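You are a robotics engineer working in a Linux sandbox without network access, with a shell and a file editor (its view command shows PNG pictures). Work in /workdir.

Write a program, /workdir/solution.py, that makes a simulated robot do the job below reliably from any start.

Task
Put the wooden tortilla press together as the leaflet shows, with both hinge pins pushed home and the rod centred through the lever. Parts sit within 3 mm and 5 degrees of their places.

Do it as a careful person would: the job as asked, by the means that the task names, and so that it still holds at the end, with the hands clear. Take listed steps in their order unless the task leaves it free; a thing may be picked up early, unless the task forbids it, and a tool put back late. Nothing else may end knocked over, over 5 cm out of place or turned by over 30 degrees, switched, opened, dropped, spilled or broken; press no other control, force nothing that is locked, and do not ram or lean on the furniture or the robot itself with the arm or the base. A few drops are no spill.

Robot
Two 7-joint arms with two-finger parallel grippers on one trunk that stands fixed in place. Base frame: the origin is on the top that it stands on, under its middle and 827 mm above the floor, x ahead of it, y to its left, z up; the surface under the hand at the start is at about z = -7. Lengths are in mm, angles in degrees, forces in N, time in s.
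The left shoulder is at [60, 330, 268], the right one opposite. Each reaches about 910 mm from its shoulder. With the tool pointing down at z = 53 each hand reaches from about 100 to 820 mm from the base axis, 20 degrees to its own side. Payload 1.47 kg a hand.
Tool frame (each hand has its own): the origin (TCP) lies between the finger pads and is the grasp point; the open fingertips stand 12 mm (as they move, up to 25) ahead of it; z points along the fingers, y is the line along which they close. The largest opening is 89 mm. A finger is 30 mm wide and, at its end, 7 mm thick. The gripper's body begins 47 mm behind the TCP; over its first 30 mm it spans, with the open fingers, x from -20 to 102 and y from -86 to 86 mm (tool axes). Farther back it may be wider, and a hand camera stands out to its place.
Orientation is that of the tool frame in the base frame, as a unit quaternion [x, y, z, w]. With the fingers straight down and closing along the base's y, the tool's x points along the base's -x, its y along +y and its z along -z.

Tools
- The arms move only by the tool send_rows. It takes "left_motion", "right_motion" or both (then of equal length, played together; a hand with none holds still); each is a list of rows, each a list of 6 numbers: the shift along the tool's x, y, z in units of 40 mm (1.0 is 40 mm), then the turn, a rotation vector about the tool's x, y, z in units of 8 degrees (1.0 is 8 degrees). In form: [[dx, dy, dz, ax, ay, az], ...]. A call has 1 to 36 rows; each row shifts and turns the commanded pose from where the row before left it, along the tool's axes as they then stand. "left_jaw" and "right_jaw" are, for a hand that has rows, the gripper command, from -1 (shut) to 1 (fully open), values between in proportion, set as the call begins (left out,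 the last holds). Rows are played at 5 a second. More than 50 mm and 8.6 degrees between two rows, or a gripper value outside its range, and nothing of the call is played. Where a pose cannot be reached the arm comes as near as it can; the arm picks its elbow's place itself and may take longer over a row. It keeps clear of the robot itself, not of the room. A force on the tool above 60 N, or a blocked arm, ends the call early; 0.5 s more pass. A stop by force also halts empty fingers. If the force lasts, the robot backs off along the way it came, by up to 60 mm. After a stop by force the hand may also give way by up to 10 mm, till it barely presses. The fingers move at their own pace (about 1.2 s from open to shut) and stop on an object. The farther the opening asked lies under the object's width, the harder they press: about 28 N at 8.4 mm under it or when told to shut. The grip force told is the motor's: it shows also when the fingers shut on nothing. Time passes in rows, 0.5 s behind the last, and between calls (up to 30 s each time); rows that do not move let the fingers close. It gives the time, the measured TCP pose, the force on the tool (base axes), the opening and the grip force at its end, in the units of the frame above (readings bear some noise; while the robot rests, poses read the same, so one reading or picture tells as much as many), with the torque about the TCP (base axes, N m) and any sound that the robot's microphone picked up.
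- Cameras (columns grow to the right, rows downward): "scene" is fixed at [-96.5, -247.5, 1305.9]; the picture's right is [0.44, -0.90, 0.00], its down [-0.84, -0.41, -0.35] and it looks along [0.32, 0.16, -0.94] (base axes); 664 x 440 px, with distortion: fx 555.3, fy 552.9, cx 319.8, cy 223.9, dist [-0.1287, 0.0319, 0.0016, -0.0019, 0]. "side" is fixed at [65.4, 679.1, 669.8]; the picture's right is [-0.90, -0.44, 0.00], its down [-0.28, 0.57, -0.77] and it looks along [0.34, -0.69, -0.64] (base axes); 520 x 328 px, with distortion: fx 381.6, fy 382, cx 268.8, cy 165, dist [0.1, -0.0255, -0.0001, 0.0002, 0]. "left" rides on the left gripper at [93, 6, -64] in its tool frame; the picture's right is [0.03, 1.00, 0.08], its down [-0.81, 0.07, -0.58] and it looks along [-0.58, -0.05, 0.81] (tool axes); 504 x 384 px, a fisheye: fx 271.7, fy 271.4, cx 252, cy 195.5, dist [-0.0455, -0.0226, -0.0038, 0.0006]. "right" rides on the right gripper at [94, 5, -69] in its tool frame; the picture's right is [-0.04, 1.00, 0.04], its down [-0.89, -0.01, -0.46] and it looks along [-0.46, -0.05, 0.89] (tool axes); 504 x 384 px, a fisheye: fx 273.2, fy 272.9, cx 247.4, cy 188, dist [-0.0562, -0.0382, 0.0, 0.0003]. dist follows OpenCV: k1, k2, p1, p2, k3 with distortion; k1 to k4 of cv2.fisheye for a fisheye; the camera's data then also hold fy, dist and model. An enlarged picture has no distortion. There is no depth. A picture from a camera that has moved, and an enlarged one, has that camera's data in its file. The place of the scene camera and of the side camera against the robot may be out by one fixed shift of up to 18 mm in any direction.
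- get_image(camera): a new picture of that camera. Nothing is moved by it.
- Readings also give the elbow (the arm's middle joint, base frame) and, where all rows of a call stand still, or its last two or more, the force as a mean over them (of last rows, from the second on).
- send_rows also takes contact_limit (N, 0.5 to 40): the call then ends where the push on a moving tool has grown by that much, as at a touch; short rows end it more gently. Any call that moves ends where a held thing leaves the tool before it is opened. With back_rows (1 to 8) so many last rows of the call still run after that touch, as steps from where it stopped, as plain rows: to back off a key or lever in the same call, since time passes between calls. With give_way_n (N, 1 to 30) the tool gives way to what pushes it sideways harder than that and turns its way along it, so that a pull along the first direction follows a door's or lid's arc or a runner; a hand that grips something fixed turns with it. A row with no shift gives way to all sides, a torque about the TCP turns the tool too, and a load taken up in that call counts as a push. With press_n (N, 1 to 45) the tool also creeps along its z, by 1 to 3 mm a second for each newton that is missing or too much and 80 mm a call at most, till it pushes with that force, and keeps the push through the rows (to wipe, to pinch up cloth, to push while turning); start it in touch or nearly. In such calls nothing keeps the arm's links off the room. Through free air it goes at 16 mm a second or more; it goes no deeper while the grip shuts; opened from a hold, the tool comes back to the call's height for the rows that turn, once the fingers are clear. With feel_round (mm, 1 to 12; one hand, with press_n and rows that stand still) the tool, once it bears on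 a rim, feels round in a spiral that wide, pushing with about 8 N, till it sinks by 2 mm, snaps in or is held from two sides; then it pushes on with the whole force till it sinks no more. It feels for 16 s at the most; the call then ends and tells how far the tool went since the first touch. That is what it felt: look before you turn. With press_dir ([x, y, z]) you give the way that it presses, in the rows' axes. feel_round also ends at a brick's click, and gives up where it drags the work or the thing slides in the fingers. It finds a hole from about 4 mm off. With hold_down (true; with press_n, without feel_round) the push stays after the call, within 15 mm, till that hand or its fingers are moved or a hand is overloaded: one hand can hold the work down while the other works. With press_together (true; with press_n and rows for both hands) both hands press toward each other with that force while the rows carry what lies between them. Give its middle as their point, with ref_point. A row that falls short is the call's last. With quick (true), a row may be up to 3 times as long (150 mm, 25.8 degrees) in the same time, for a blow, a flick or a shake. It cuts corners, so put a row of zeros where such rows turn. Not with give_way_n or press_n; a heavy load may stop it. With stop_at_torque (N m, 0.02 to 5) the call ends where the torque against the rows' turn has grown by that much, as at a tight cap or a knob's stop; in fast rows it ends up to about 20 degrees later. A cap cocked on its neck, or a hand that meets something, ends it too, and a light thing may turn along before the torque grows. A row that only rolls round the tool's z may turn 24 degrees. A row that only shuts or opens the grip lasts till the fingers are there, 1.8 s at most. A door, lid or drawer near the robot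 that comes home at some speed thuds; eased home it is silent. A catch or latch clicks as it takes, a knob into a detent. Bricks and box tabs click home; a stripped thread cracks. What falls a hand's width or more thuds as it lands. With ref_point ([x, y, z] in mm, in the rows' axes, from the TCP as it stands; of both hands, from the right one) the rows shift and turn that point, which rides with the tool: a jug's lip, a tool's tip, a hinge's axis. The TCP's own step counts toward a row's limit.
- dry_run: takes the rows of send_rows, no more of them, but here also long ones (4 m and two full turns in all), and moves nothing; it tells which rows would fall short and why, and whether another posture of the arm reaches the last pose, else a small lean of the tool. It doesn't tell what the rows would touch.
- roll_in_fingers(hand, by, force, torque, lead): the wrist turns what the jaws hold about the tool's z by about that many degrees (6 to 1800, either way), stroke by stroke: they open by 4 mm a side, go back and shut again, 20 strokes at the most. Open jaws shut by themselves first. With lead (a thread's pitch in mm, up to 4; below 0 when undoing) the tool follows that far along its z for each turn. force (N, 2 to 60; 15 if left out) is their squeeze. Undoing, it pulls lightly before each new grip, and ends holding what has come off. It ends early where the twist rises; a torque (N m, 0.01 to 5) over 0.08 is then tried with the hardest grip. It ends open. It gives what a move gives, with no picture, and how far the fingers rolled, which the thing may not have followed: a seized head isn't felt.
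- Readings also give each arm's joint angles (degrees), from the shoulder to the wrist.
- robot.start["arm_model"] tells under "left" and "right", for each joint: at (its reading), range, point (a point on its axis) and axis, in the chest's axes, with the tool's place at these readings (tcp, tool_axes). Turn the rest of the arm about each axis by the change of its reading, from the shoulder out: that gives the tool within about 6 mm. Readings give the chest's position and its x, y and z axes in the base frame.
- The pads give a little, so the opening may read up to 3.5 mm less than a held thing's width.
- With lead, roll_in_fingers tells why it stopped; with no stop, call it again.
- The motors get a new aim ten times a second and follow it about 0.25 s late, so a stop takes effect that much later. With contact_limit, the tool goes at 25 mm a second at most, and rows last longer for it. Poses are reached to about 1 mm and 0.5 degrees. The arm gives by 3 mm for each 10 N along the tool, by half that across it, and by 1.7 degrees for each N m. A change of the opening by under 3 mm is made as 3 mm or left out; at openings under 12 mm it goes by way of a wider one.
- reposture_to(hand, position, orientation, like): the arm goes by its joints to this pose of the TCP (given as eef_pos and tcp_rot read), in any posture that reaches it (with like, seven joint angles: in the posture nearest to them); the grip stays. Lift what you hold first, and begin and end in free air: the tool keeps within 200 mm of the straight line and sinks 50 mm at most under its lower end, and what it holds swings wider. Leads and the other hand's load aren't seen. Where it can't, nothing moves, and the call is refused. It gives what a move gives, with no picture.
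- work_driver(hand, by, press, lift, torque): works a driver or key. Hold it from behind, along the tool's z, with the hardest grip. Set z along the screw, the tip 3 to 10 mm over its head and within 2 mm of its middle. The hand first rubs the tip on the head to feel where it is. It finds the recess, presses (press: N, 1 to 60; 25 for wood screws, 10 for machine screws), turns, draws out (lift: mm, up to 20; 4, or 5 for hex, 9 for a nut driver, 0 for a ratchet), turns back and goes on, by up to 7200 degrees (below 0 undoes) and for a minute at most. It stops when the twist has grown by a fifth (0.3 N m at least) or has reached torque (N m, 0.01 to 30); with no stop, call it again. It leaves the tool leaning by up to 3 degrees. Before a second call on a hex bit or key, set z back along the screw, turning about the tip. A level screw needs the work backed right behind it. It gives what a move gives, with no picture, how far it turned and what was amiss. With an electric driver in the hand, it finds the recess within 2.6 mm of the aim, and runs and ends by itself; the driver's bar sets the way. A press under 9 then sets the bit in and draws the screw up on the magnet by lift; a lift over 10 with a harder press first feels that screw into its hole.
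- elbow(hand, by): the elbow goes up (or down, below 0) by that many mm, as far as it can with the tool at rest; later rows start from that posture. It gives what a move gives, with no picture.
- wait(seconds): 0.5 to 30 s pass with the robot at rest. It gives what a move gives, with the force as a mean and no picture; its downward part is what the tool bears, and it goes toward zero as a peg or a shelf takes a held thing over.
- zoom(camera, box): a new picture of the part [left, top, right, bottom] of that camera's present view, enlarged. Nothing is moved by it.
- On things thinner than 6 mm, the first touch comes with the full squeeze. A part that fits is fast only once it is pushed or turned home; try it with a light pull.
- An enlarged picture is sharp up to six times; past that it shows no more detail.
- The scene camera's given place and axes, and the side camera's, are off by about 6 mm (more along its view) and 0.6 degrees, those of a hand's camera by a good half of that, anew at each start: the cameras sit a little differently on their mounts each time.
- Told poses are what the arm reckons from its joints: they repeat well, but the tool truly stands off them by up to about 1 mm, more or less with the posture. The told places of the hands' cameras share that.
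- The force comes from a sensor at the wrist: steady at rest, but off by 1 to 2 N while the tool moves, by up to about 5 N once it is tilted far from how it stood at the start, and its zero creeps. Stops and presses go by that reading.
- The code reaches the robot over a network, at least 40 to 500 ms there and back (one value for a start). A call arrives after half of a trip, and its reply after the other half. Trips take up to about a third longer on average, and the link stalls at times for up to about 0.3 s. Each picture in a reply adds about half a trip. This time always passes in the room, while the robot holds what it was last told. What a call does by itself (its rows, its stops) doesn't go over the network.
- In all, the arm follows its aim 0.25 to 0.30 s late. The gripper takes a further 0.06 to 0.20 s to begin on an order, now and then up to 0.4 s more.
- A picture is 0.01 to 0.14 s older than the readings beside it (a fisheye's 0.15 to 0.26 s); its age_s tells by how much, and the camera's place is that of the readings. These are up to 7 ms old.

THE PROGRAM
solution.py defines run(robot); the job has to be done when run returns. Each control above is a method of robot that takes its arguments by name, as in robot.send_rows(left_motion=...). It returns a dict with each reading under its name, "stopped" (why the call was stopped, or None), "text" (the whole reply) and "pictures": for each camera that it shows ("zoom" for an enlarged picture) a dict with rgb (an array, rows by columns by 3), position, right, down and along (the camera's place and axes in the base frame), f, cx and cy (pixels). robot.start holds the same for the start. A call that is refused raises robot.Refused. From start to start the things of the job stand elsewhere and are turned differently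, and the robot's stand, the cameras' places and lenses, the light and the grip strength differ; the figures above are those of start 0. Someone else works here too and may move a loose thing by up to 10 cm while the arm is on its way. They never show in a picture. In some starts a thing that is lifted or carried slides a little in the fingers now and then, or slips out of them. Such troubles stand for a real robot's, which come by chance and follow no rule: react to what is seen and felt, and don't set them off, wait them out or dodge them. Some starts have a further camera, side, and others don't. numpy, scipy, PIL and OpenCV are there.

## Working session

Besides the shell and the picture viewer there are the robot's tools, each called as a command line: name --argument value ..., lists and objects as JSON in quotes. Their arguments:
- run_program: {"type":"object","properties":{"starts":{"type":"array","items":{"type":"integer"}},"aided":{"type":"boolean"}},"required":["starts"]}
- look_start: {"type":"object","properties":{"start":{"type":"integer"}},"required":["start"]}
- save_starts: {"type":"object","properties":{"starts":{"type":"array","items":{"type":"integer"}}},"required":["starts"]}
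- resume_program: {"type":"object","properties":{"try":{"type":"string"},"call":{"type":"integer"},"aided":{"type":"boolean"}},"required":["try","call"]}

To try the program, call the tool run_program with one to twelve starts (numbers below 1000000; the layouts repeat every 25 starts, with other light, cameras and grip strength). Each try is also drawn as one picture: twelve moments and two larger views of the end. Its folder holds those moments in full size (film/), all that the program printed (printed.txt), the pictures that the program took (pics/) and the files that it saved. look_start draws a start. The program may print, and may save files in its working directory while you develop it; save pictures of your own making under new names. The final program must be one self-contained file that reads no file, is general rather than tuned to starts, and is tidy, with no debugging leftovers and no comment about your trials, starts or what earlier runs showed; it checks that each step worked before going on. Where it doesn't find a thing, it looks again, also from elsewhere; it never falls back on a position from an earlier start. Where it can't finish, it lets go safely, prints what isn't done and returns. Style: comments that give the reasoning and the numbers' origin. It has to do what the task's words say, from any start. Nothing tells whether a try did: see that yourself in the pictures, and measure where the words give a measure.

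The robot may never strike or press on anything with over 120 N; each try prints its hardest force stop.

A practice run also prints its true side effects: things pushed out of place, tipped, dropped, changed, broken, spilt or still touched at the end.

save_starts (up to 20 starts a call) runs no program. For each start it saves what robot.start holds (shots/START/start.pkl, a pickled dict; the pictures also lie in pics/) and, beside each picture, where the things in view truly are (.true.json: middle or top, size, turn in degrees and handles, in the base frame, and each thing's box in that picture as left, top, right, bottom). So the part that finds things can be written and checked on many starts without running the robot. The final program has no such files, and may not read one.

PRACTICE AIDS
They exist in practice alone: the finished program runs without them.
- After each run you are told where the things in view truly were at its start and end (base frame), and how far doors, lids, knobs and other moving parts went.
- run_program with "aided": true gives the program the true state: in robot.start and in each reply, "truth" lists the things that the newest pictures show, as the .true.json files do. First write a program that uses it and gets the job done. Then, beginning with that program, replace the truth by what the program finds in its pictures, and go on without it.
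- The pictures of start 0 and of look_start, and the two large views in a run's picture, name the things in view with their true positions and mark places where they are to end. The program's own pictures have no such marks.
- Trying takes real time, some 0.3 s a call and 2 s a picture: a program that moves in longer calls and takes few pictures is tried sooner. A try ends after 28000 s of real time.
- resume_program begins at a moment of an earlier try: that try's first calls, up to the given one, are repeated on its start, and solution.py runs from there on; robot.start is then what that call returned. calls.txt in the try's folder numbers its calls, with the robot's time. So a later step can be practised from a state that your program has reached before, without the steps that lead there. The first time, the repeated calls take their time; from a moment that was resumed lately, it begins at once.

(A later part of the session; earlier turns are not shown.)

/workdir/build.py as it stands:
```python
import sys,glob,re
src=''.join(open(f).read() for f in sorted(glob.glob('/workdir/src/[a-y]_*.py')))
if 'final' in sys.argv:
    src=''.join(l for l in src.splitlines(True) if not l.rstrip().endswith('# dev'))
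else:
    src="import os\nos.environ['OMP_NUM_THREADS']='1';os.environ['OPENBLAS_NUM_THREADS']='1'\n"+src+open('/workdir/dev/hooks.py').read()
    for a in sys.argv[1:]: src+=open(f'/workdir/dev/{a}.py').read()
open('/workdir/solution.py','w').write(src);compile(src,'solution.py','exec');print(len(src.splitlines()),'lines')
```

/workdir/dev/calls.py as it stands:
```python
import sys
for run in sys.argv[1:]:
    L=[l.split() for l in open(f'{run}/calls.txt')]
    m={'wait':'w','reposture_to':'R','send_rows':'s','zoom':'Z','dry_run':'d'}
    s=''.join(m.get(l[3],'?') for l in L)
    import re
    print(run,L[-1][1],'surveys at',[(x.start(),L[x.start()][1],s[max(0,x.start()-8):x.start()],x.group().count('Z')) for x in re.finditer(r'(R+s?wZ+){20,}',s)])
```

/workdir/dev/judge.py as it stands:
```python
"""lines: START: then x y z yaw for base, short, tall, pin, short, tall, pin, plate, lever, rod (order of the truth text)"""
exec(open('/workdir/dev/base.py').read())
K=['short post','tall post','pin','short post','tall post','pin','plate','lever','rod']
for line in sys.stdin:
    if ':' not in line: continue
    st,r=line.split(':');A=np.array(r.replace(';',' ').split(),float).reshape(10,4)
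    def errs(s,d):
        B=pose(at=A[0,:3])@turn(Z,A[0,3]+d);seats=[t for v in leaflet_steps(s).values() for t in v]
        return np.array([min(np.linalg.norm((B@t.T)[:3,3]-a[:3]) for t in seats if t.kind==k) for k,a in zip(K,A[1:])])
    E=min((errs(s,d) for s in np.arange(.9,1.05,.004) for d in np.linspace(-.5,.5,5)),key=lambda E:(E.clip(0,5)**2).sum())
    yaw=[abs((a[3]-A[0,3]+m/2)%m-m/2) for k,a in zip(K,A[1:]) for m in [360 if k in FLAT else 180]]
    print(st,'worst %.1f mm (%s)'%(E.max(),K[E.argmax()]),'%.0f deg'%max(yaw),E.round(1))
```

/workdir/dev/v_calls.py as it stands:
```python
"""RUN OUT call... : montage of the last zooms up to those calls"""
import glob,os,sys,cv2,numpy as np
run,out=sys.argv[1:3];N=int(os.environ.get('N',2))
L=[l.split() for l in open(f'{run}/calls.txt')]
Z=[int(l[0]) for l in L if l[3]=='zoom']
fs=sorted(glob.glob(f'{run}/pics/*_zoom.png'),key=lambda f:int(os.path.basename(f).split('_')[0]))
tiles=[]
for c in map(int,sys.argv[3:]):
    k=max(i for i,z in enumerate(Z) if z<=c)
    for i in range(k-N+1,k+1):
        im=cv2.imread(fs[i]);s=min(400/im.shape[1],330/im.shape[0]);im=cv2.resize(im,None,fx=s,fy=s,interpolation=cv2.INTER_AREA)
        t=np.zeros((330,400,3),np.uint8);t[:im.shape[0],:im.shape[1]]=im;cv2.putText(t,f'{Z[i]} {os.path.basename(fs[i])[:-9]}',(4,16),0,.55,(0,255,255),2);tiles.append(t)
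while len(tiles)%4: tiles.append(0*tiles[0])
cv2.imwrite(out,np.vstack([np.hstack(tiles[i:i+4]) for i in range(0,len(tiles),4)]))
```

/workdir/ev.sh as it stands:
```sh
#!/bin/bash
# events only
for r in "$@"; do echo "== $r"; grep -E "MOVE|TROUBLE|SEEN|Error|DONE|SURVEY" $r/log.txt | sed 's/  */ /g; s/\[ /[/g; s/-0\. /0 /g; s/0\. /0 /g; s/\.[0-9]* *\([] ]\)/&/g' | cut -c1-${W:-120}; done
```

View /workdir/v/c.jpg

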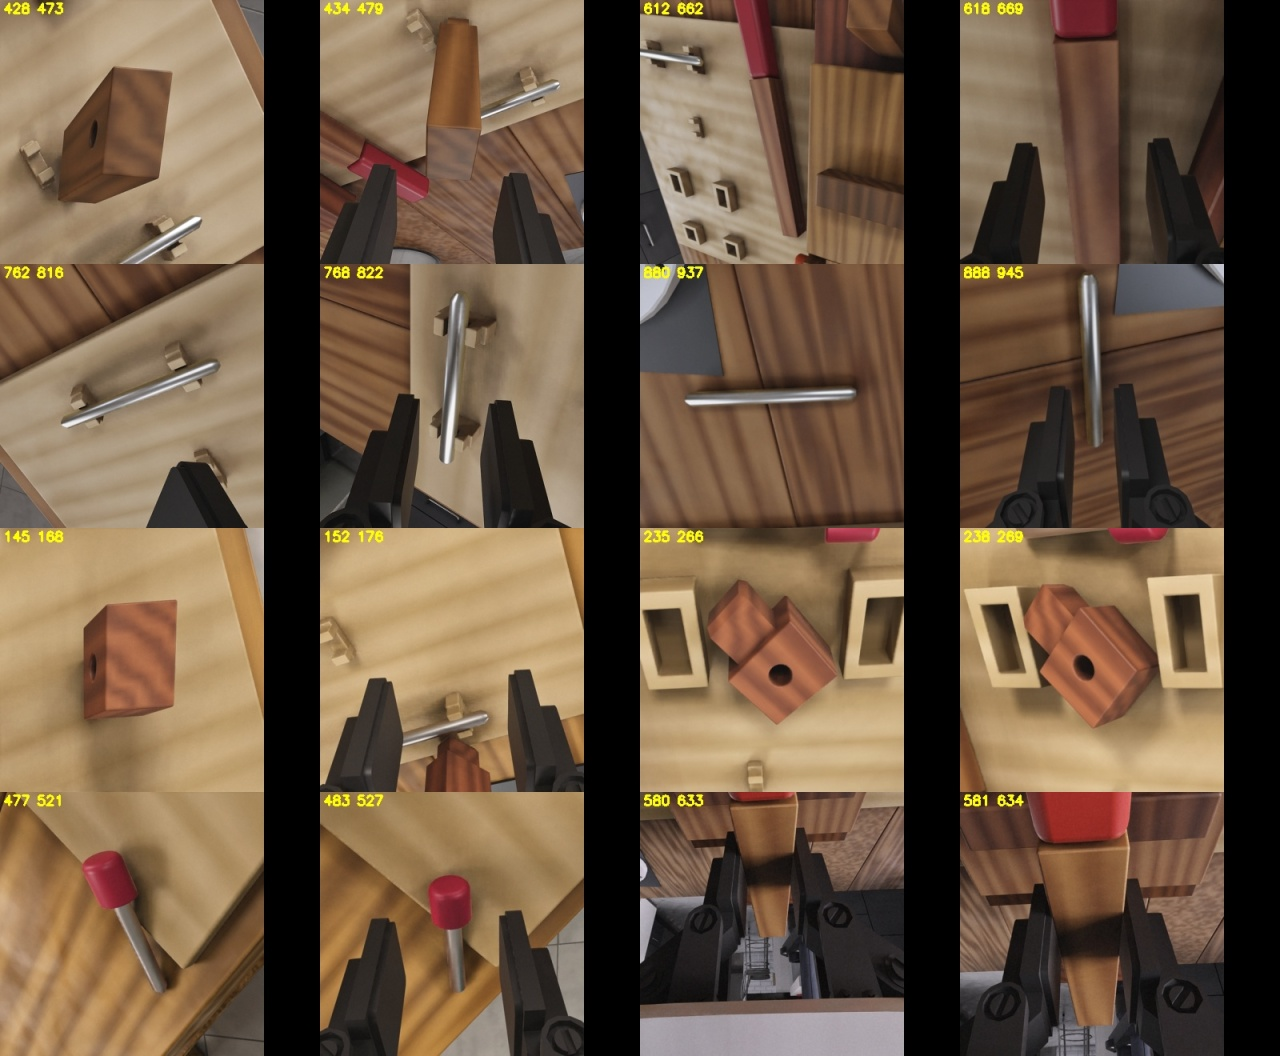

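```bash
cd /workdir && rm -rf /tmp/src_043 && cp -r src /tmp/src_043 && python build.py; df -h /workdir | tail -1
```

```text
2646 lines
/dev/vda        252G   21G   61G  26% /
```

run_program --starts '[172,173,174,175,176,177,178,179,180,181,182,185]'

```text
start 172: the program ran to its end; ended at 1817 s after 1071 calls; force stops 0; side effects: none; picture: runs/044_start172/film.png
truly, at the start (base frame, mm): press base middle [389.0, -37.0, 16.0], turned -98.0 degrees; short hinge post middle [552.0, -147.0, 15.0], turned -27.0 degrees; tall lever post middle [224.0, -43.0, 36.0], turned -145.0 degrees; hinge pin middle [558.0, 136.0, 9.0], turned -138.0 degrees; short hinge post middle [394.0, -395.0, 25.0], turned 82.0 degrees; tall lever post middle [234.0, -196.0, 46.0], turned 33.0 degrees; hinge pin middle [171.0, -331.0, 0.0], turned 90.0 degrees; pressing plate middle [344.0, 206.0, 24.0], turned 20.0 degrees; press lever middle [372.0, -195.0, 13.0], turned -113.0 degrees; lever rod middle [240.0, -280.0, 15.0], turned 82.0 degrees; tortilla press board middle [398.0, -39.0, 5.0], turned -98.0 degrees; tortilla press leaflet middle [705.0, 12.0, 125.0], turned -92.0 degrees
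truly, at the end (base frame, mm): press base middle [390.0, -37.0, 16.0], turned -98.0 degrees; short hinge post middle [502.0, 13.0, 36.0], turned 83.0 degrees; tall lever post middle [288.0, -2.0, 57.0], turned -98.0 degrees; hinge pin middle [485.0, -112.0, 43.0], turned -98.0 degrees; short hinge post middle [485.0, -115.0, 36.0], turned -97.0 degrees; tall lever post middle [282.0, -44.0, 57.0], turned -97.0 degrees; hinge pin middle [502.0, 10.0, 43.0], turned 83.0 degrees; pressing plate middle [408.0, -39.0, 52.0], turned -98.0 degrees; press lever middle [389.0, -37.0, 85.0], turned -97.0 degrees; lever rod middle [285.0, -23.0, 84.0], turned -98.0 degrees

start 173: the program ran to its end; ended at 1685 s after 1015 calls; force stops 0; side effects: none; picture: runs/044_start173/film.png
truly, at the start (base frame, mm): press base middle [348.0, 22.0, 22.0], turned -89.0 degrees; short hinge post middle [302.0, -351.0, 31.0], turned -52.0 degrees; tall lever post middle [422.0, -329.0, 53.0], turned -176.0 degrees; hinge pin middle [423.0, 153.0, 14.0], turned 34.0 degrees; short hinge post middle [587.0, -214.0, 9.0], turned 22.0 degrees; tall lever post middle [234.0, -197.0, 53.0], turned 109.0 degrees; hinge pin middle [319.0, -197.0, 14.0], turned 171.0 degrees; pressing plate middle [248.0, 315.0, 30.0], turned 101.0 degrees; press lever middle [374.0, -105.0, 18.0], turned 91.0 degrees; lever rod middle [240.0, -268.0, 21.0], turned -85.0 degrees; tortilla press leaflet middle [729.0, -22.0, 130.0], turned -69.0 degrees; tortilla press board middle [344.0, 21.0, 10.0], turned -85.0 degrees
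truly, at the end (base frame, mm): press base middle [348.0, 24.0, 22.0], turned -88.0 degrees; short hinge post middle [456.0, 94.0, 43.0], turned 92.0 degrees; tall lever post middle [236.0, 44.0, 65.0], turned -88.0 degrees; hinge pin middle [459.0, -38.0, 50.0], turned -89.0 degrees; short hinge post middle [459.0, -41.0, 43.0], turned 92.0 degrees; tall lever post middle [237.0, -2.0, 65.0], turned 92.0 degrees; hinge pin middle [456.0, 91.0, 50.0], turned 92.0 degrees; pressing plate middle [367.0, 24.0, 60.0], turned -89.0 degrees; press lever middle [347.0, 23.0, 94.0], turned -89.0 degrees; lever rod middle [236.0, 21.0, 93.0], turned 92.0 degrees

start 174: the program ran to its end; ended at 1375 s after 838 calls; force stops 0; side effects: none; picture: runs/044_start174/film.png
truly, at the start (base frame, mm): press base middle [345.0, -3.0, 17.0], turned -91.0 degrees; short hinge post middle [461.0, -257.0, 25.0], turned 4.0 degrees; tall lever post middle [322.0, -236.0, 47.0], turned 118.0 degrees; hinge pin middle [460.0, 186.0, 9.0], turned 71.0 degrees; short hinge post middle [375.0, -268.0, 25.0], turned 115.0 degrees; tall lever post middle [165.0, -207.0, 37.0], turned 20.0 degrees; hinge pin middle [201.0, -360.0, 9.0], turned -3.0 degrees; pressing plate middle [284.0, 277.0, 24.0], turned 3.0 degrees; press lever middle [349.0, -125.0, 13.0], turned 92.0 degrees; lever rod middle [213.0, -255.0, 15.0], turned -90.0 degrees; tortilla press leaflet middle [676.0, 110.0, 125.0], turned -82.0 degrees; tortilla press board middle [341.0, 18.0, 4.0], turned -90.0 degrees
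truly, at the end (base frame, mm): press base middle [349.0, 1.0, 17.0], turned -91.0 degrees; short hinge post middle [456.0, 67.0, 37.0], turned 89.0 degrees; tall lever post middle [239.0, -20.0, 59.0], turned 89.0 degrees; hinge pin middle [456.0, 64.0, 44.0], turned 89.0 degrees; short hinge post middle [455.0, -66.0, 37.0], turned -92.0 degrees; tall lever post middle [239.0, 25.0, 59.0], turned -91.0 degrees; hinge pin middle [455.0, -63.0, 44.0], turned -92.0 degrees; pressing plate middle [367.0, 1.0, 54.0], turned -90.0 degrees; press lever middle [348.0, 1.0, 87.0], turned -92.0 degrees; lever rod middle [239.0, 2.0, 86.0], turned -91.0 degrees

start 175: the program ran to its end; ended at 1269 s after 785 calls; force stops 0; side effects: none; picture: runs/044_start175/film.png
truly, at the start (base frame, mm): press base middle [342.0, 4.0, 18.0], turned -93.0 degrees; short hinge post middle [293.0, -333.0, 27.0], turned -133.0 degrees; tall lever post middle [190.0, -150.0, 49.0], turned -149.0 degrees; hinge pin middle [373.0, 351.0, 10.0], turned -23.0 degrees; short hinge post middle [511.0, -56.0, 27.0], turned 40.0 degrees; tall lever post middle [433.0, -362.0, 49.0], turned 95.0 degrees; hinge pin middle [425.0, -227.0, 10.0], turned -131.0 degrees; pressing plate middle [290.0, 215.0, 26.0], turned 83.0 degrees; press lever middle [340.0, -137.0, 14.0], turned 88.0 degrees; lever rod middle [211.0, -267.0, 17.0], turned 87.0 degrees; tortilla press board middle [352.0, 3.0, 6.0], turned -93.0 degrees; tortilla press leaflet middle [689.0, -62.0, 126.0], turned -98.0 degrees
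truly, at the end (base frame, mm): press base middle [344.0, 5.0, 18.0], turned -93.0 degrees; short hinge post middle [449.0, -67.0, 39.0], turned 86.0 degrees; tall lever post middle [232.0, -12.0, 61.0], turned -93.0 degrees; hinge pin middle [455.0, 65.0, 46.0], turned 88.0 degrees; short hinge post middle [455.0, 67.0, 39.0], turned 87.0 degrees; tall lever post middle [234.0, 33.0, 61.0], turned 87.0 degrees; hinge pin middle [450.0, -64.0, 46.0], turned -94.0 degrees; pressing plate middle [364.0, 4.0, 56.0], turned -92.0 degrees; press lever middle [343.0, 5.0, 89.0], turned -93.0 degrees; lever rod middle [233.0, 10.0, 89.0], turned 87.0 degrees

start 176: the program ran to its end; ended at 1784 s after 1110 calls; force stops 0; side effects: none; picture: runs/044_start176/film.png
truly, at the start (base frame, mm): press base middle [293.0, 37.0, 19.0], turned -175.0 degrees; short hinge post middle [207.0, -147.0, 28.0], turned 9.0 degrees; tall lever post middle [351.0, -326.0, 49.0], turned 87.0 degrees; hinge pin middle [484.0, 278.0, 11.0], turned -29.0 degrees; short hinge post middle [505.0, -247.0, 28.0], turned -179.0 degrees; tall lever post middle [488.0, -338.0, 49.0], turned -70.0 degrees; hinge pin middle [290.0, -186.0, 11.0], turned -120.0 degrees; pressing plate middle [279.0, 311.0, 27.0], turned 73.0 degrees; press lever middle [352.0, -123.0, 15.0], turned 94.0 degrees; lever rod middle [232.0, -250.0, 18.0], turned -88.0 degrees; tortilla press leaflet middle [673.0, 122.0, 127.0], turned -91.0 degrees; tortilla press board middle [347.0, 29.0, 6.0], turned -88.0 degrees
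truly, at the end (base frame, mm): press base middle [293.0, 37.0, 19.0], turned -175.0 degrees; short hinge post middle [369.0, -65.0, 39.0], turned 5.0 degrees; tall lever post middle [262.0, 143.0, 61.0], turned -175.0 degrees; hinge pin middle [239.0, -77.0, 46.0], turned -175.0 degrees; short hinge post middle [236.0, -77.0, 39.0], turned 5.0 degrees; tall lever post middle [306.0, 147.0, 61.0], turned 4.0 degrees; hinge pin middle [366.0, -65.0, 46.0], turned 5.0 degrees; pressing plate middle [294.0, 18.0, 56.0], turned -175.0 degrees; press lever middle [293.0, 37.0, 89.0], turned -176.0 degrees; lever rod middle [284.0, 145.0, 89.0], turned 5.0 degrees

start 177: the program ran to its end; ended at 1160 s after 696 calls; force stops 0; side effects: none; picture: runs/044_start177/film.png
truly, at the start (base frame, mm): press base middle [353.0, 132.0, 19.0], turned 99.0 degrees; short hinge post middle [426.0, -49.0, 27.0], turned -31.0 degrees; tall lever post middle [358.0, -342.0, 48.0], turned -56.0 degrees; hinge pin middle [469.0, 345.0, 8.0], turned -173.0 degrees; short hinge post middle [370.0, -224.0, 27.0], turned 92.0 degrees; tall lever post middle [444.0, -249.0, 48.0], turned -39.0 degrees; hinge pin middle [287.0, -334.0, 11.0], turned -129.0 degrees; pressing plate middle [302.0, 346.0, 26.0], turned -179.0 degrees; press lever middle [298.0, -88.0, 15.0], turned -39.0 degrees; lever rod middle [236.0, -250.0, 18.0], turned -84.0 degrees; tortilla press leaflet middle [649.0, 68.0, 128.0], turned -87.0 degrees; tortilla press board middle [332.0, 26.0, 7.0], turned -84.0 degrees
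truly, at the end (base frame, mm): press base middle [353.0, 131.0, 19.0], turned 99.0 degrees; short hinge post middle [260.0, 51.0, 39.0], turned 99.0 degrees; tall lever post middle [455.0, 170.0, 60.0], turned 99.0 degrees; hinge pin middle [260.0, 54.0, 45.0], turned -81.0 degrees; short hinge post middle [240.0, 178.0, 39.0], turned -81.0 degrees; tall lever post middle [462.0, 127.0, 60.0], turned 99.0 degrees; hinge pin middle [240.0, 176.0, 45.0], turned 99.0 degrees; pressing plate middle [335.0, 129.0, 55.0], turned 100.0 degrees; press lever middle [355.0, 133.0, 87.0], turned 99.0 degrees; lever rod middle [458.0, 148.0, 86.0], turned -80.0 degrees

start 178: the program ran to its end; ended at 1318 s after 825 calls; force stops 0; side effects: none; picture: runs/044_start178/film.png
truly, at the start (base frame, mm): press base middle [369.0, 65.0, 20.0], turned -82.0 degrees; short hinge post middle [289.0, -325.0, 28.0], turned -163.0 degrees; tall lever post middle [350.0, -277.0, 50.0], turned -170.0 degrees; hinge pin middle [434.0, 351.0, 12.0], turned -90.0 degrees; short hinge post middle [522.0, -304.0, 28.0], turned 20.0 degrees; tall lever post middle [592.0, -293.0, 5.0], turned -117.0 degrees; hinge pin middle [466.0, -229.0, 12.0], turned 138.0 degrees; pressing plate middle [235.0, 284.0, 27.0], turned 95.0 degrees; press lever middle [395.0, -95.0, 16.0], turned 105.0 degrees; lever rod middle [244.0, -250.0, 18.0], turned -84.0 degrees; tortilla press leaflet middle [691.0, -37.0, 128.0], turned -86.0 degrees; tortilla press board middle [341.0, 35.0, 7.0], turned -84.0 degrees
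truly, at the end (base frame, mm): press base middle [371.0, 69.0, 20.0], turned -81.0 degrees; short hinge post middle [467.0, 151.0, 40.0], turned 99.0 degrees; tall lever post middle [266.0, 31.0, 61.0], turned 99.0 degrees; hinge pin middle [468.0, 148.0, 47.0], turned 99.0 degrees; short hinge post middle [487.0, 20.0, 40.0], turned -81.0 degrees; tall lever post middle [260.0, 75.0, 61.0], turned -81.0 degrees; hinge pin middle [487.0, 23.0, 47.0], turned -81.0 degrees; pressing plate middle [390.0, 73.0, 57.0], turned -81.0 degrees; press lever middle [370.0, 68.0, 90.0], turned -81.0 degrees; lever rod middle [263.0, 52.0, 89.0], turned -81.0 degrees

start 179: the program ran to its end; ended at 1150 s after 698 calls; force stops 0; side effects: none; picture: runs/044_start179/film.png
truly, at the start (base frame, mm): press base middle [364.0, 5.0, 22.0], turned -95.0 degrees; short hinge post middle [449.0, -196.0, 30.0], turned -54.0 degrees; tall lever post middle [545.0, 23.0, 42.0], turned -114.0 degrees; hinge pin middle [573.0, 243.0, 5.0], turned -110.0 degrees; short hinge post middle [293.0, -211.0, 30.0], turned -88.0 degrees; tall lever post middle [137.0, -128.0, 8.0], turned -35.0 degrees; hinge pin middle [424.0, -367.0, 12.0], turned -57.0 degrees; pressing plate middle [349.0, 267.0, 29.0], turned 68.0 degrees; press lever middle [502.0, -293.0, 18.0], turned -7.0 degrees; lever rod middle [230.0, -247.0, 21.0], turned 85.0 degrees; tortilla press board middle [374.0, 4.0, 10.0], turned -95.0 degrees; tortilla press leaflet middle [682.0, -135.0, 131.0], turned -96.0 degrees
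truly, at the end (base frame, mm): press base middle [367.0, 5.0, 22.0], turned -95.0 degrees; short hinge post middle [474.0, 60.0, 42.0], turned 85.0 degrees; tall lever post middle [260.0, -8.0, 62.0], turned -95.0 degrees; hinge pin middle [474.0, 57.0, 48.0], turned 85.0 degrees; short hinge post middle [464.0, -67.0, 42.0], turned -95.0 degrees; tall lever post middle [264.0, 35.0, 62.0], turned -95.0 degrees; hinge pin middle [463.0, -66.0, 48.0], turned -95.0 degrees; pressing plate middle [385.0, 3.0, 58.0], turned -95.0 degrees; press lever middle [367.0, 6.0, 89.0], turned -94.0 degrees; lever rod middle [263.0, 14.0, 89.0], turned -94.0 degrees

start 180: the program ran to its end; ended at 1207 s after 760 calls; force stops 0; side effects: none; picture: runs/044_start180/film.png
truly, at the start (base frame, mm): press base middle [372.0, 31.0, 20.0], turned -90.0 degrees; short hinge post middle [492.0, -347.0, 29.0], turned -146.0 degrees; tall lever post middle [525.0, -279.0, 51.0], turned 70.0 degrees; hinge pin middle [467.0, 364.0, 12.0], turned 177.0 degrees; short hinge post middle [231.0, -158.0, 29.0], turned -171.0 degrees; tall lever post middle [212.0, -300.0, 41.0], turned -162.0 degrees; hinge pin middle [371.0, -252.0, 12.0], turned 124.0 degrees; pressing plate middle [285.0, 282.0, 28.0], turned 8.0 degrees; press lever middle [405.0, -131.0, 16.0], turned 109.0 degrees; lever rod middle [257.0, -267.0, 19.0], turned -88.0 degrees; tortilla press board middle [375.0, 12.0, 8.0], turned -88.0 degrees; tortilla press leaflet middle [719.0, 67.0, 128.0], turned -81.0 degrees
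truly, at the end (base frame, mm): press base middle [373.0, 30.0, 20.0], turned -90.0 degrees; short hinge post middle [480.0, 96.0, 41.0], turned -90.0 degrees; tall lever post middle [263.0, 53.0, 62.0], turned 90.0 degrees; hinge pin middle [480.0, 94.0, 48.0], turned 89.0 degrees; short hinge post middle [480.0, -37.0, 41.0], turned -91.0 degrees; tall lever post middle [263.0, 8.0, 62.0], turned 89.0 degrees; hinge pin middle [480.0, -34.0, 47.0], turned -91.0 degrees; pressing plate middle [391.0, 30.0, 57.0], turned -90.0 degrees; press lever middle [373.0, 30.0, 91.0], turned -90.0 degrees; lever rod middle [264.0, 30.0, 90.0], turned -91.0 degrees
truly, parts that move: mill setting screw turns from 0 (shut) to 180 (open) degrees: 134.4 at the start, 134.4 to 134.4 on the way, 134.4 at the end

start 181: the program ran to its end; ended at 1835 s after 972 calls; force stops 0; side effects: none; picture: runs/044_start181/film.png
truly, at the start (base frame, mm): press base middle [346.0, -65.0, 14.0], turned -98.0 degrees; short hinge post middle [521.0, -417.0, 13.0], turned -138.0 degrees; tall lever post middle [193.0, -264.0, 33.0], turned 85.0 degrees; hinge pin middle [563.0, 271.0, 5.0], turned -158.0 degrees; short hinge post middle [522.0, -144.0, 22.0], turned -1.0 degrees; tall lever post middle [439.0, -267.0, 42.0], turned 80.0 degrees; hinge pin middle [416.0, -333.0, 6.0], turned 151.0 degrees; pressing plate middle [343.0, 210.0, 21.0], turned 12.0 degrees; press lever middle [379.0, -205.0, 10.0], turned 86.0 degrees; lever rod middle [241.0, -299.0, 12.0], turned 84.0 degrees; tortilla press board middle [386.0, -52.0, 2.0], turned -96.0 degrees; tortilla press leaflet middle [738.0, 3.0, 123.0], turned -106.0 degrees
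truly, at the end (base frame, mm): press base middle [349.0, -65.0, 14.0], turned -98.0 degrees; short hinge post middle [440.0, -142.0, 33.0], turned -98.0 degrees; tall lever post middle [242.0, -72.0, 53.0], turned 82.0 degrees; hinge pin middle [458.0, -20.0, 40.0], turned 83.0 degrees; short hinge post middle [458.0, -17.0, 33.0], turned -97.0 degrees; tall lever post middle [248.0, -29.0, 53.0], turned -98.0 degrees; hinge pin middle [441.0, -140.0, 40.0], turned -98.0 degrees; pressing plate middle [366.0, -68.0, 49.0], turned -98.0 degrees; press lever middle [347.0, -66.0, 80.0], turned -98.0 degrees; lever rod middle [246.0, -50.0, 80.0], turned 81.0 degrees
truly, parts that move: mill setting screw turns from 0 (shut) to 180 (open) degrees: 109.5 at the start, 109.5 to 109.5 on the way, 109.5 at the end

start 182: the program ran to its end; ended at 1048 s after 662 calls; force stops 0; side effects: none; picture: runs/044_start182/film.png
truly, at the start (base frame, mm): press base middle [335.0, -31.0, 19.0], turned -95.0 degrees; short hinge post middle [492.0, -119.0, 28.0], turned 0.0 degrees; tall lever post middle [495.0, -45.0, 49.0], turned -171.0 degrees; hinge pin middle [441.0, 95.0, 11.0], turned 117.0 degrees; short hinge post middle [493.0, -197.0, 28.0], turned 174.0 degrees; tall lever post middle [391.0, -359.0, 49.0], turned -103.0 degrees; hinge pin middle [250.0, -250.0, 11.0], turned 106.0 degrees; pressing plate middle [290.0, 158.0, 27.0], turned -99.0 degrees; press lever middle [342.0, -182.0, 15.0], turned 78.0 degrees; lever rod middle [195.0, -298.0, 18.0], turned -95.0 degrees; tortilla press board middle [345.0, -32.0, 6.0], turned -95.0 degrees; tortilla press leaflet middle [702.0, -103.0, 126.0], turned -106.0 degrees
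truly, at the end (base frame, mm): press base middle [337.0, -31.0, 19.0], turned -95.0 degrees; short hinge post middle [439.0, -108.0, 39.0], turned 85.0 degrees; tall lever post middle [224.0, -44.0, 61.0], turned -95.0 degrees; hinge pin middle [439.0, -105.0, 46.0], turned -95.0 degrees; short hinge post middle [451.0, 27.0, 39.0], turned -94.0 degrees; tall lever post middle [228.0, 1.0, 61.0], turned -95.0 degrees; hinge pin middle [450.0, 24.0, 46.0], turned 86.0 degrees; pressing plate middle [355.0, -33.0, 56.0], turned -95.0 degrees; press lever middle [335.0, -31.0, 90.0], turned -96.0 degrees; lever rod middle [225.0, -22.0, 89.0], turned 84.0 degrees

start 185: the program ran to its end; ended at 1221 s after 790 calls; force stops 0; side effects: none; picture: runs/044_start185/film.png
truly, at the start (base frame, mm): press base middle [340.0, 3.0, 23.0], turned -96.0 degrees; short hinge post middle [353.0, -299.0, 32.0], turned 140.0 degrees; tall lever post middle [201.0, -200.0, 54.0], turned -137.0 degrees; hinge pin middle [461.0, 334.0, 15.0], turned -149.0 degrees; short hinge post middle [501.0, -380.0, 32.0], turned -112.0 degrees; tall lever post middle [435.0, -338.0, 54.0], turned -35.0 degrees; hinge pin middle [509.0, -153.0, 15.0], turned -93.0 degrees; pressing plate middle [301.0, 225.0, 31.0], turned -6.0 degrees; press lever middle [352.0, -149.0, 19.0], turned 90.0 degrees; lever rod middle [233.0, -299.0, 22.0], turned 92.0 degrees; tortilla press board middle [349.0, -16.0, 11.0], turned -88.0 degrees; tortilla press leaflet middle [713.0, 22.0, 131.0], turned -85.0 degrees
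truly, at the end (base frame, mm): press base middle [344.0, 4.0, 23.0], turned -95.0 degrees; short hinge post middle [446.0, -73.0, 44.0], turned -95.0 degrees; tall lever post middle [231.0, -8.0, 66.0], turned 85.0 degrees; hinge pin middle [458.0, 58.0, 51.0], turned 85.0 degrees; short hinge post middle [458.0, 61.0, 44.0], turned 85.0 degrees; tall lever post middle [235.0, 37.0, 66.0], turned 85.0 degrees; hinge pin middle [446.0, -70.0, 51.0], turned -95.0 degrees; pressing plate middle [363.0, 2.0, 61.0], turned -96.0 degrees; press lever middle [343.0, 5.0, 95.0], turned -94.0 degrees; lever rod middle [234.0, 15.0, 94.0], turned 85.0 degrees
```

```bash
cd /workdir; python dev/judge.py <<'E'
172: 390 -37 16 -98;502 13 36 83;288 -2 57 -98;485 -112 43 -98;485 -115 36 -97;282 -44 57 -97;502 10 43 83;408 -39 52 -98;389 -37 85 -97;285 -23 84 -98
173: 348 24 22 -88;456 94 43 92;236 44 65 -88;459 -38 50 -89;459 -41 43 92;237 -2 65 92;456 91 50 92;367 24 60 -89;347 23 94 -89;236 21 93 92
174: 349 1 17 -91;456 67 37 89;239 -20 59 89;456 64 44 89;455 -66 37 -92;239 25 59 -91;455 -63 44 -92;367 1 54 -90;348 1 87 -92;239 2 86 -91
175: 344 5 18 -93;449 -67 39 86;232 -12 61 -93;455 65 46 88;455 67 39 87;234 33 61 87;450 -64 46 -94;364 4 56 -92;343 5 89 -93;233 10 89 87
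176: 293 37 19 -175;369 -65 39 5;262 143 61 -175;239 -77 46 -175;236 -77 39 5;306 147 61 4;366 -65 46 5;294 18 56 -175;293 37 89 -176;284 145 89 5
177: 353 131 19 99;260 51 39 99;455 170 60 99;260 54 45 -81;240 178 39 -81;462 127 60 99;240 176 45 99;335 129 55 100;355 133 87 99;458 148 86 -80
178: 371 69 20 -81;467 151 40 99;266 31 61 99;468 148 47 99;487 20 40 -81;260 75 61 -81;487 23 47 -81;390 73 57 -81;370 68 90 -81;263 52 89 -81
179: 367 5 22 -95;474 60 42 85;260 -8 62 -95;474 57 48 85;464 -67 42 -95;264 35 62 -95;463 -66 48 -95;385 3 58 -95;367 6 89 -94;263 14 89 -94
180: 373 30 20 -90;480 96 41 -90;263 53 62 90;480 94 48 89;480 -37 41 -91;263 8 62 89;480 -34 47 -91;391 30 57 -90;373 30 91 -90;264 30 90 -91
181: 349 -65 14 -98;440 -142 33 -98;242 -72 53 82;458 -20 40 83;458 -17 33 -97;248 -29 53 -98;441 -140 40 -98;366 -68 49 -98;347 -66 80 -98;246 -50 80 81
182: 337 -31 19 -95;439 -108 39 85;224 -44 61 -95;439 -105 46 -95;451 27 39 -94;228 1 61 -95;450 24 46 86;355 -33 56 -95;335 -31 90 -96;225 -22 89 84
185: 344 4 23 -95;446 -73 44 -95;231 -8 66 85;458 58 51 85;458 61 44 85;235 37 66 85;446 -70 51 -95;363 2 61 -96;343 5 95 -94;234 15 94 85
E
cat tr.sh; bash tr.sh 044 | cut -c1-170
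```

```text
172 worst 1.0 mm (plate) 1 deg [0.6 0.8 0.6 0.1 0.3 0.6 1.  1.  0.6]
173 worst 1.3 mm (lever) 1 deg [0.6 0.3 1.  0.8 0.5 0.4 1.2 1.3 1. ]
174 worst 1.6 mm (pin) 1 deg [1.4 1.  1.6 0.9 1.6 1.1 1.5 0.7 1.6]
175 worst 1.4 mm (pin) 1 deg [1.2 0.9 1.4 1.1 1.  0.6 0.5 0.8 0.6]
176 worst 1.8 mm (lever) 1 deg [0.8 1.2 1.4 1.  0.9 1.1 0.9 1.8 1.1]
177 worst 1.8 mm (lever) 1 deg [0.4 1.2 1.2 0.6 1.1 1.3 1.3 1.8 1.5]
178 worst 1.3 mm (rod) 0 deg [0.5 1.2 0.9 0.5 1.1 0.7 1.1 1.  1.3]
179 worst 2.6 mm (pin) 1 deg [1.5 1.5 1.4 0.4 0.9 2.6 1.  1.9 0.3]
180 worst 1.9 mm (lever) 1 deg [1.1 1.1 1.4 1.2 0.7 1.5 1.6 1.9 0.6]
181 worst 2.0 mm (tall post) 1 deg [1.1 2.  0.9 1.2 1.8 1.5 1.4 1.4 0.9]
182 worst 2.3 mm (rod) 1 deg [1.3 1.  1.8 1.1 0.9 1.9 1.9 0.3 2.3]
185 worst 1.4 mm (lever) 1 deg [0.6 0.9 0.8 0.9 1.1 1.  0.9 1.4 1. ]
#!/bin/bash
for d in runs/$1_start*; do echo "== $d"; grep -E "TROUBLE|JUDGE|SURVEY ERR|NOWAY|DRY|SLIP|DRAG|Traceback" $d/log.txt | grep -v "slipped out" | sed 's/  */ /g; s/\[ /[/g; s/TROUBLE //; s/JUDGE DONE//' | cut -c1-${2:-130}; done
== runs/044_start172
1686 Trouble('the tall post has turned in the fingers')
1726 Lost('the tall post is not where it was')
2286 SLIP at [428. 129.3 126.8] 0.0 stopped in row 5 (left hand): the held thing left the tool; the commanded pose is now the meas
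== runs/044_start173
1055 Lost('the short post has been moved')
== runs/044_start174
== runs/044_start175
1603 SLIP at [406.7 -242.4 120.4] 0.0 stopped in row 5 (right hand): the held thing left the tool; the commanded pose is now the m
2320 Trouble('the rod lies otherwise than thought')
== runs/044_start176
 614 SLIP at [503.5 -246.9 173.1] 0.0 stopped in row 6 (right hand): the held thing left the tool; the commanded pose is now the m
1525 SLIP at [340.2 19.7 157.7] 0.0 stopped in row 4 (left hand): the held thing left the tool; the commanded pose is now the meas
2191 SLIP at [281.6 -201.5 125.7] 0.0 stopped in row 5 (left hand): the held thing left the tool; the commanded pose is now the me
== runs/044_start177
 732 Trouble('the pin lies otherwise than thought')
1013 Trouble('the pin lies otherwise than thought')
== runs/044_start178
== runs/044_start179
== runs/044_start180
1665 Lost('the lever is not where it was')
== runs/044_start181
 988 SLIP at [367.3 56.1 191. ] 0.0 stopped (right hand): the held thing left the tool; the commanded pose is now the measured one
1455 Lost('the plate has been moved')
1799 Trouble('the pin lies otherwise than thought')
== runs/044_start182
== runs/044_start185
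```

```bash
cd /workdir && grep -h "SEEN finally pin" runs/044_*/log.txt | awk '{$1="";print}' | tr '\n' ';'; echo; grep -E "SEEN (finally )?(pin|short)" runs/044_start179/log.txt; cat seg.sh; W=130 bash ev.sh runs/044_start179 | head -40
```

```text
 SEEN finally pin [1.23 0.89 0.16]; SEEN finally pin [0.82 0. 0.46]; SEEN finally pin [0.82 0.29 0.58]; SEEN finally pin [1.04 0. 0.32]; SEEN finally pin [0.58 0. 0.28]; SEEN finally pin [0.32 0.43 1.39]; SEEN finally pin [0.92 0. 0.13]; SEEN finally pin [1.25 0. 0.24]; SEEN finally pin [0.57 0. 0.16]; SEEN finally pin [0.8 0.76 0.92]; SEEN finally pin [1.26 0.6 0.26]; SEEN finally pin [0.79 0. 0.08]; SEEN finally pin [0.77 0. 0.06]; SEEN finally pin [0.35 0. 0.09]; SEEN finally pin [0.95 0. 0.22]; SEEN finally pin [0.43 0. 0.2 ]; SEEN finally pin [1.72 0.31 0.13]; SEEN finally pin [0.68 0.52 0.25]; SEEN finally pin [1.62 0. 0.39]; SEEN finally pin [0.74 0. 0.27]; SEEN finally pin [2.52 0. 0.18]; SEEN finally pin [0.14 0. 0.02]; SEEN finally pin [1.14 0. 0.16]; SEEN finally pin [0.67 0. 0.44]; SEEN finally pin [1.61 0. 0.18]; SEEN finally pin [1.82 0. 0.58]; SEEN finally pin [0.96 0. 0.23]; SEEN finally pin [0.86 0. 0.18];
 379 SEEN short post [0.1  0.   0.34]
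 467 SEEN short post [0.62 0.   0.16]
 726 SEEN pin [34.47  4.23 12.54]
 830 SEEN pin [1.67 0.   0.21]
1027 SEEN pin [1.96 0.   0.34]
1138 SEEN pin [0.96 0.66 0.45]
1719 SEEN finally short post [0.62 0.   0.12]
1720 SEEN finally short post [0.83 0.   0.15]
1721 SEEN finally pin [1.72 0.31 0.13]
1721 SEEN finally pin [0.68 0.52 0.25]
#!/bin/bash
awk -v a=$2 -v b=$3 '$1+0>=a && $1+0<=b' $1/log.txt | grep -v ${S:-swing} | sed 's/  */ /g; s/\[ /[/g; s/-0\. /0 /g; s/0\. /0 /g' | cut -c1-170
== runs/044_start179
 284 SURVEY 2 missing []
 285 MOVE short post right 0.62 [449.74 -196.04 54.98] -> [472.62 59.38 41.61] True lean 0 0 [0 0 24.77] [0 -1. -0.] 38.4832
 379 SEEN short post [0.1 0 0.34]
 379 MOVE short post left 1.92 [292.87 -211.59 54.94] -> [462.6 -67.34 40.41] True lean 0 0 [0 0 24.77] [0 1. -0.] 38.4832
 467 SEEN short post [0.62 0 0.16]
 467 MOVE plate left 2.3 [367.38 262.97 61.5 ] -> [383.02 3.49 56.91] True lean 15 15 [3.68 -19.2 32.24] [0.97 0 -0.26] 42.2304
 547 SEEN plate [0.02 0 0.01]
 569 MOVE pin right 5.96 [431.78 -383.44 31.58] -> [460.28 -78.63 48.71] True lean 10 8 [-16.87 2.95 22.39] [-1. 0 -0.] 32.8624
 726 SEEN pin [34.47 4.23 12.54]
 730 MOVE pin right 0.94 [453.54 -144.53 50.96] -> [462.36 -62.34 48.06] True lean 12 0 [-45.53 0 17.33] [-1. 0 -0.] 0
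 830 SEEN pin [1.67 0 0.21]
 835 MOVE pin left 5.99 [568.43 213.62 31.41] -> [472.87 60.4 48.89] True lean 16 0 [-31.41 -6.23 23.23] [-1. 0 -0.] 32.8624
1027 SEEN pin [1.96 0 0.34]
1028 MOVE pin left 0.52 [476.9 106.06 66.76] -> [474.11 58.79 49.43] True lean 0 0 [-45.53 0 17.33] [-1. 0 -0.] 0
1138 SEEN pin [0.96 0.66 0.45]
1138 MOVE tall post left 0.58 [545.11 23.71 86.93] -> [260.83 -8.13 61.88] True lean 0 0 [0 0 45.39] [0 -1. -0.] 34.73600000000000
1237 SEEN tall post [0.34 0 0.04]
1252 MOVE tall post left 10.14 [128.71 -132.24 25.8 ] -> [400 -140 16.72] False lean 0 0 [-18.09 0 9.09] [0 0 -1.] 47.8512
1322 SEEN tall post None
1323 MOVE tall post right 6.57 [401.23 -181.2 38.63] -> [263.65 35.16 61.48] True lean 45 45 [-21.6 0 40.97] [-0.71 0 -0.71] 47.85
1432 SEEN tall post [0.56 0 0.3 ]
1433 MOVE lever right 1.54 [504.5 -276.74 36.46] -> [365.29 5.36 88.64] True lean 0 0 [0 19. 17.99] [0 1. -0.] 37.5464
1533 SEEN lever [1.21 0 0.31]
1542 MOVE rod right 5.85 [241.21 -252.03 38.79] -> [265.33 57.49 88.5 ] True lean 30 0 [3.96 11.27 19.52] [1. 0 -0.] 23.4944
1648 SEEN rod [43.36 2.03 4.21]
1649 MOVE rod right 0.16 [271.81 116.8 100.59] -> [262.78 13.89 89.64] True lean 4 0 [58.83 0 17.33] [1. 0 -0.] 0
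1704 SEEN rod [0.54 0.47 0.47]
1719 SEEN finally short post [0.62 0 0.12]
1720 SEEN finally short post [0.83 0 0.15]
1720 SEEN finally plate [0.06 0 0.36]
1721 SEEN finally pin [1.72 0.31 0.13]
1721 SEEN finally pin [0.68 0.52 0.25]
1721 SEEN finally tall post [0.63 0 0.17]
1722 SEEN finally tall post [0.98 0 0.35]
1722 SEEN finally lever [0.41 0 0.86]
1722 SEEN finally rod [0.62 0.26 0.44]
1733 DONE []
```

```bash
cd /workdir && S='-E swing' bash seg.sh runs/044_start179 780 831 | cut -c1-140; echo; grep -E "SEEN (finally )?(pin|short)|MOVE pin" runs/044_start181/log.txt | cut -c1-100; grep -E "SEEN (finally )?(pin|short)|MOVE pin" runs/044_start182/log.txt | cut -c1-100
```

```text
 782 glide r [-2.9 -0.2 -2.4 0 0 0 ] err [10.2 -0.82 1.98 -0.33 0.82 0.59] F [-1.3 -16.5 0.8] w 0.0 None 496.9
 785 glide r [-6.2 -0.3 -2. 0 0 0 ] err [9.39 -0.33 2.32 -0.24 0.89 0.67] F [-0.6 -15.4 -0.2] w 0.0 None 498.2
 789 glide r [-6.6 -0.5 -1.8 0 0 0 ] err [10.07 -0.22 2.75 -0.23 1.06 0.59] F [-0.2 -15.8 -1.1] w 0.0 None 499.6
 792 glide r [-6.5 -0.6 -1.6 0 0 0 ] err [9.97 0.12 3.73 -0.39 1.23 0.59] F [-1. -16. -1.7] w 0.0 None 500.9
 795 glide r [-2.3 -0.3 -0.4 0 0 0 ] err [10.43 0.33 3.83 -0.39 1.23 0.67] F [-1. -16.5 -2. ] w 0.0 None 501.8
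 799 glide r [8.9 0.8 9.8 0 0 0 ] err [1.96 -0.83 -1.12 0.13 -0.01 0.18] F [-0.1 -4.5 2.2] w 0.0 None 503.2
 801 glide r [6. 0 0 0 0 0.] err [-0.11 -0.64 -0.12 0.04 -0.09 -0.14] F [0 -0.3 -0.1] w 0.0 None 504.1
 804 glide r [0 -0.3 -93.4 0 0 0 ] err [0.49 0.62 0.35 0.04 -0.09 0.02] F [0 -0.4 -0.3] w 0.0 None 505.7
 809 press l 1 {'give_way_n': 2} [-8.4 -5.7 -0.4 0.4 -1.2 0 ] F [0.4 -0.4 0.8] None 508.4
 810 glide l [-1.4 -0.6 -70.3 0 0 0 ] err [-0.51 -0.06 -0.3 0 0 0 ] F [0.6 -0.1 0.4] w 0.0 None 509.8
 822 jaws 89.0 88.3 0.0 [0.2 -0.3 -0.1] 521.8
 826 jaws 89.0 88.3 0.0 [0 -0.4 -0.3] 524.8
 828 refit press 2 0.79 [-2.69 1.48 0.82 0 0 0.46]
 828 pic 37
 828 base alone 0.92 [0.14 0.01 0.01 0 0 -0.12]
 830 level 1.06 [-0.58 0.66 0 0 0 -0.21] free 1.06 [-0.5 0.79 -0.35 -0.2 0.1 -0.07]
 830 refit pin 2 1.06 1.0 [0.81 -0.72 0.83 0.2 0 0.13]
 830 pic 38
 830 SEEN pin [1.67 0 0.21]

 853 SEEN short post [0.31 0.   0.63]
 946 SEEN short post [0.63 0.   0.33]
1763 MOVE pin left 4.98 [547.04 262.01  31.09] -> [457.32  -2.71  40.84] True lean 11 17 [-20.48  -2
1826 MOVE pin left 4.93 [547.9  264.86  28.03] -> [458.28  -1.83  40.18] True lean 5 15 [-20.19  -0.
2000 SEEN pin [22.84  4.06  2.26]
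2002 MOVE pin left 1.39 [465.82  45.79  51.62] -> [456.29 -22.15  40.05] True lean 2 0 [-45.19  -0. 
2135 SEEN pin [0.75 0.   0.4 ]
2165 MOVE pin right 9.79 [ 428.   -340.42   27.47] -> [400.   -60.    56.08] False lean 6 6 [13.22 -
2246 SEEN pin None
2252 MOVE pin right 4.2 [400.18 -77.16  79.12] -> [ 435.57 -160.53   39.61] True lean 9 21 [-20.19  
2416 SEEN pin [31.16  4.6   7.02]
2417 MOVE pin right 1.23 [ 424.7  -216.02   48.47] -> [ 439.39 -139.41   40.96] True lean 6 0 [-45.1
2520 SEEN pin [0.34 0.   0.07]
2981 SEEN finally short post [0.39 0.   0.21]
2981 SEEN finally short post [0.26 0.   0.12]
2982 SEEN finally pin [2.52 0.   0.18]
2983 SEEN finally pin [0.14 0.   0.02]
2985 MOVE pin left 0.65 [463.76  28.82  56.68] -> [457.85 -18.46  39.35] True lean 0 0 [-45.19  -0. 
3109 SEEN pin [1.16 0.   0.7 ]
3126 SEEN finally short post [0.22 0.   0.49]
3126 SEEN finally short post [0.6  0.   0.03]
3128 SEEN finally pin [1.14 0.   0.16]
3130 SEEN finally pin [0.67 0.   0.44]
 478 SEEN short post [0.49 0.   0.28]
 556 SEEN short post [0.76 0.   0.94]
 685 MOVE pin right 4.21 [430.81 107.68  34.63] -> [ 436.48 -120.58   46.27] True lean 10 8 [-17.7  
 835 SEEN pin [14.86  0.92  0.45]
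 839 MOVE pin right 0.64 [ 433.31 -165.61   61.91] -> [ 439.73 -103.71   45.55] True lean 0 0 [-47.3
 946 SEEN pin [0.9 0.  0. ]
 952 MOVE pin left 4.35 [ 243.67 -230.79   32.92] -> [453.1   43.97  45.12] True lean 9 15 [-21.18  
1110 SEEN pin [18.56  1.47  1.67]
1112 MOVE pin left 1.01 [454.39  92.03  61.52] -> [449.89  25.78  47.03] True lean 2 0 [-47.36  -0. 
1240 SEEN pin [1.29 0.   0.54]
1796 SEEN finally short post [1.04 0.   0.39]
1797 SEEN finally short post [1.19 0.   0.16]
1798 SEEN finally pin [1.61 0.   0.18]
1799 SEEN finally pin [1.82 0.   0.58]
```

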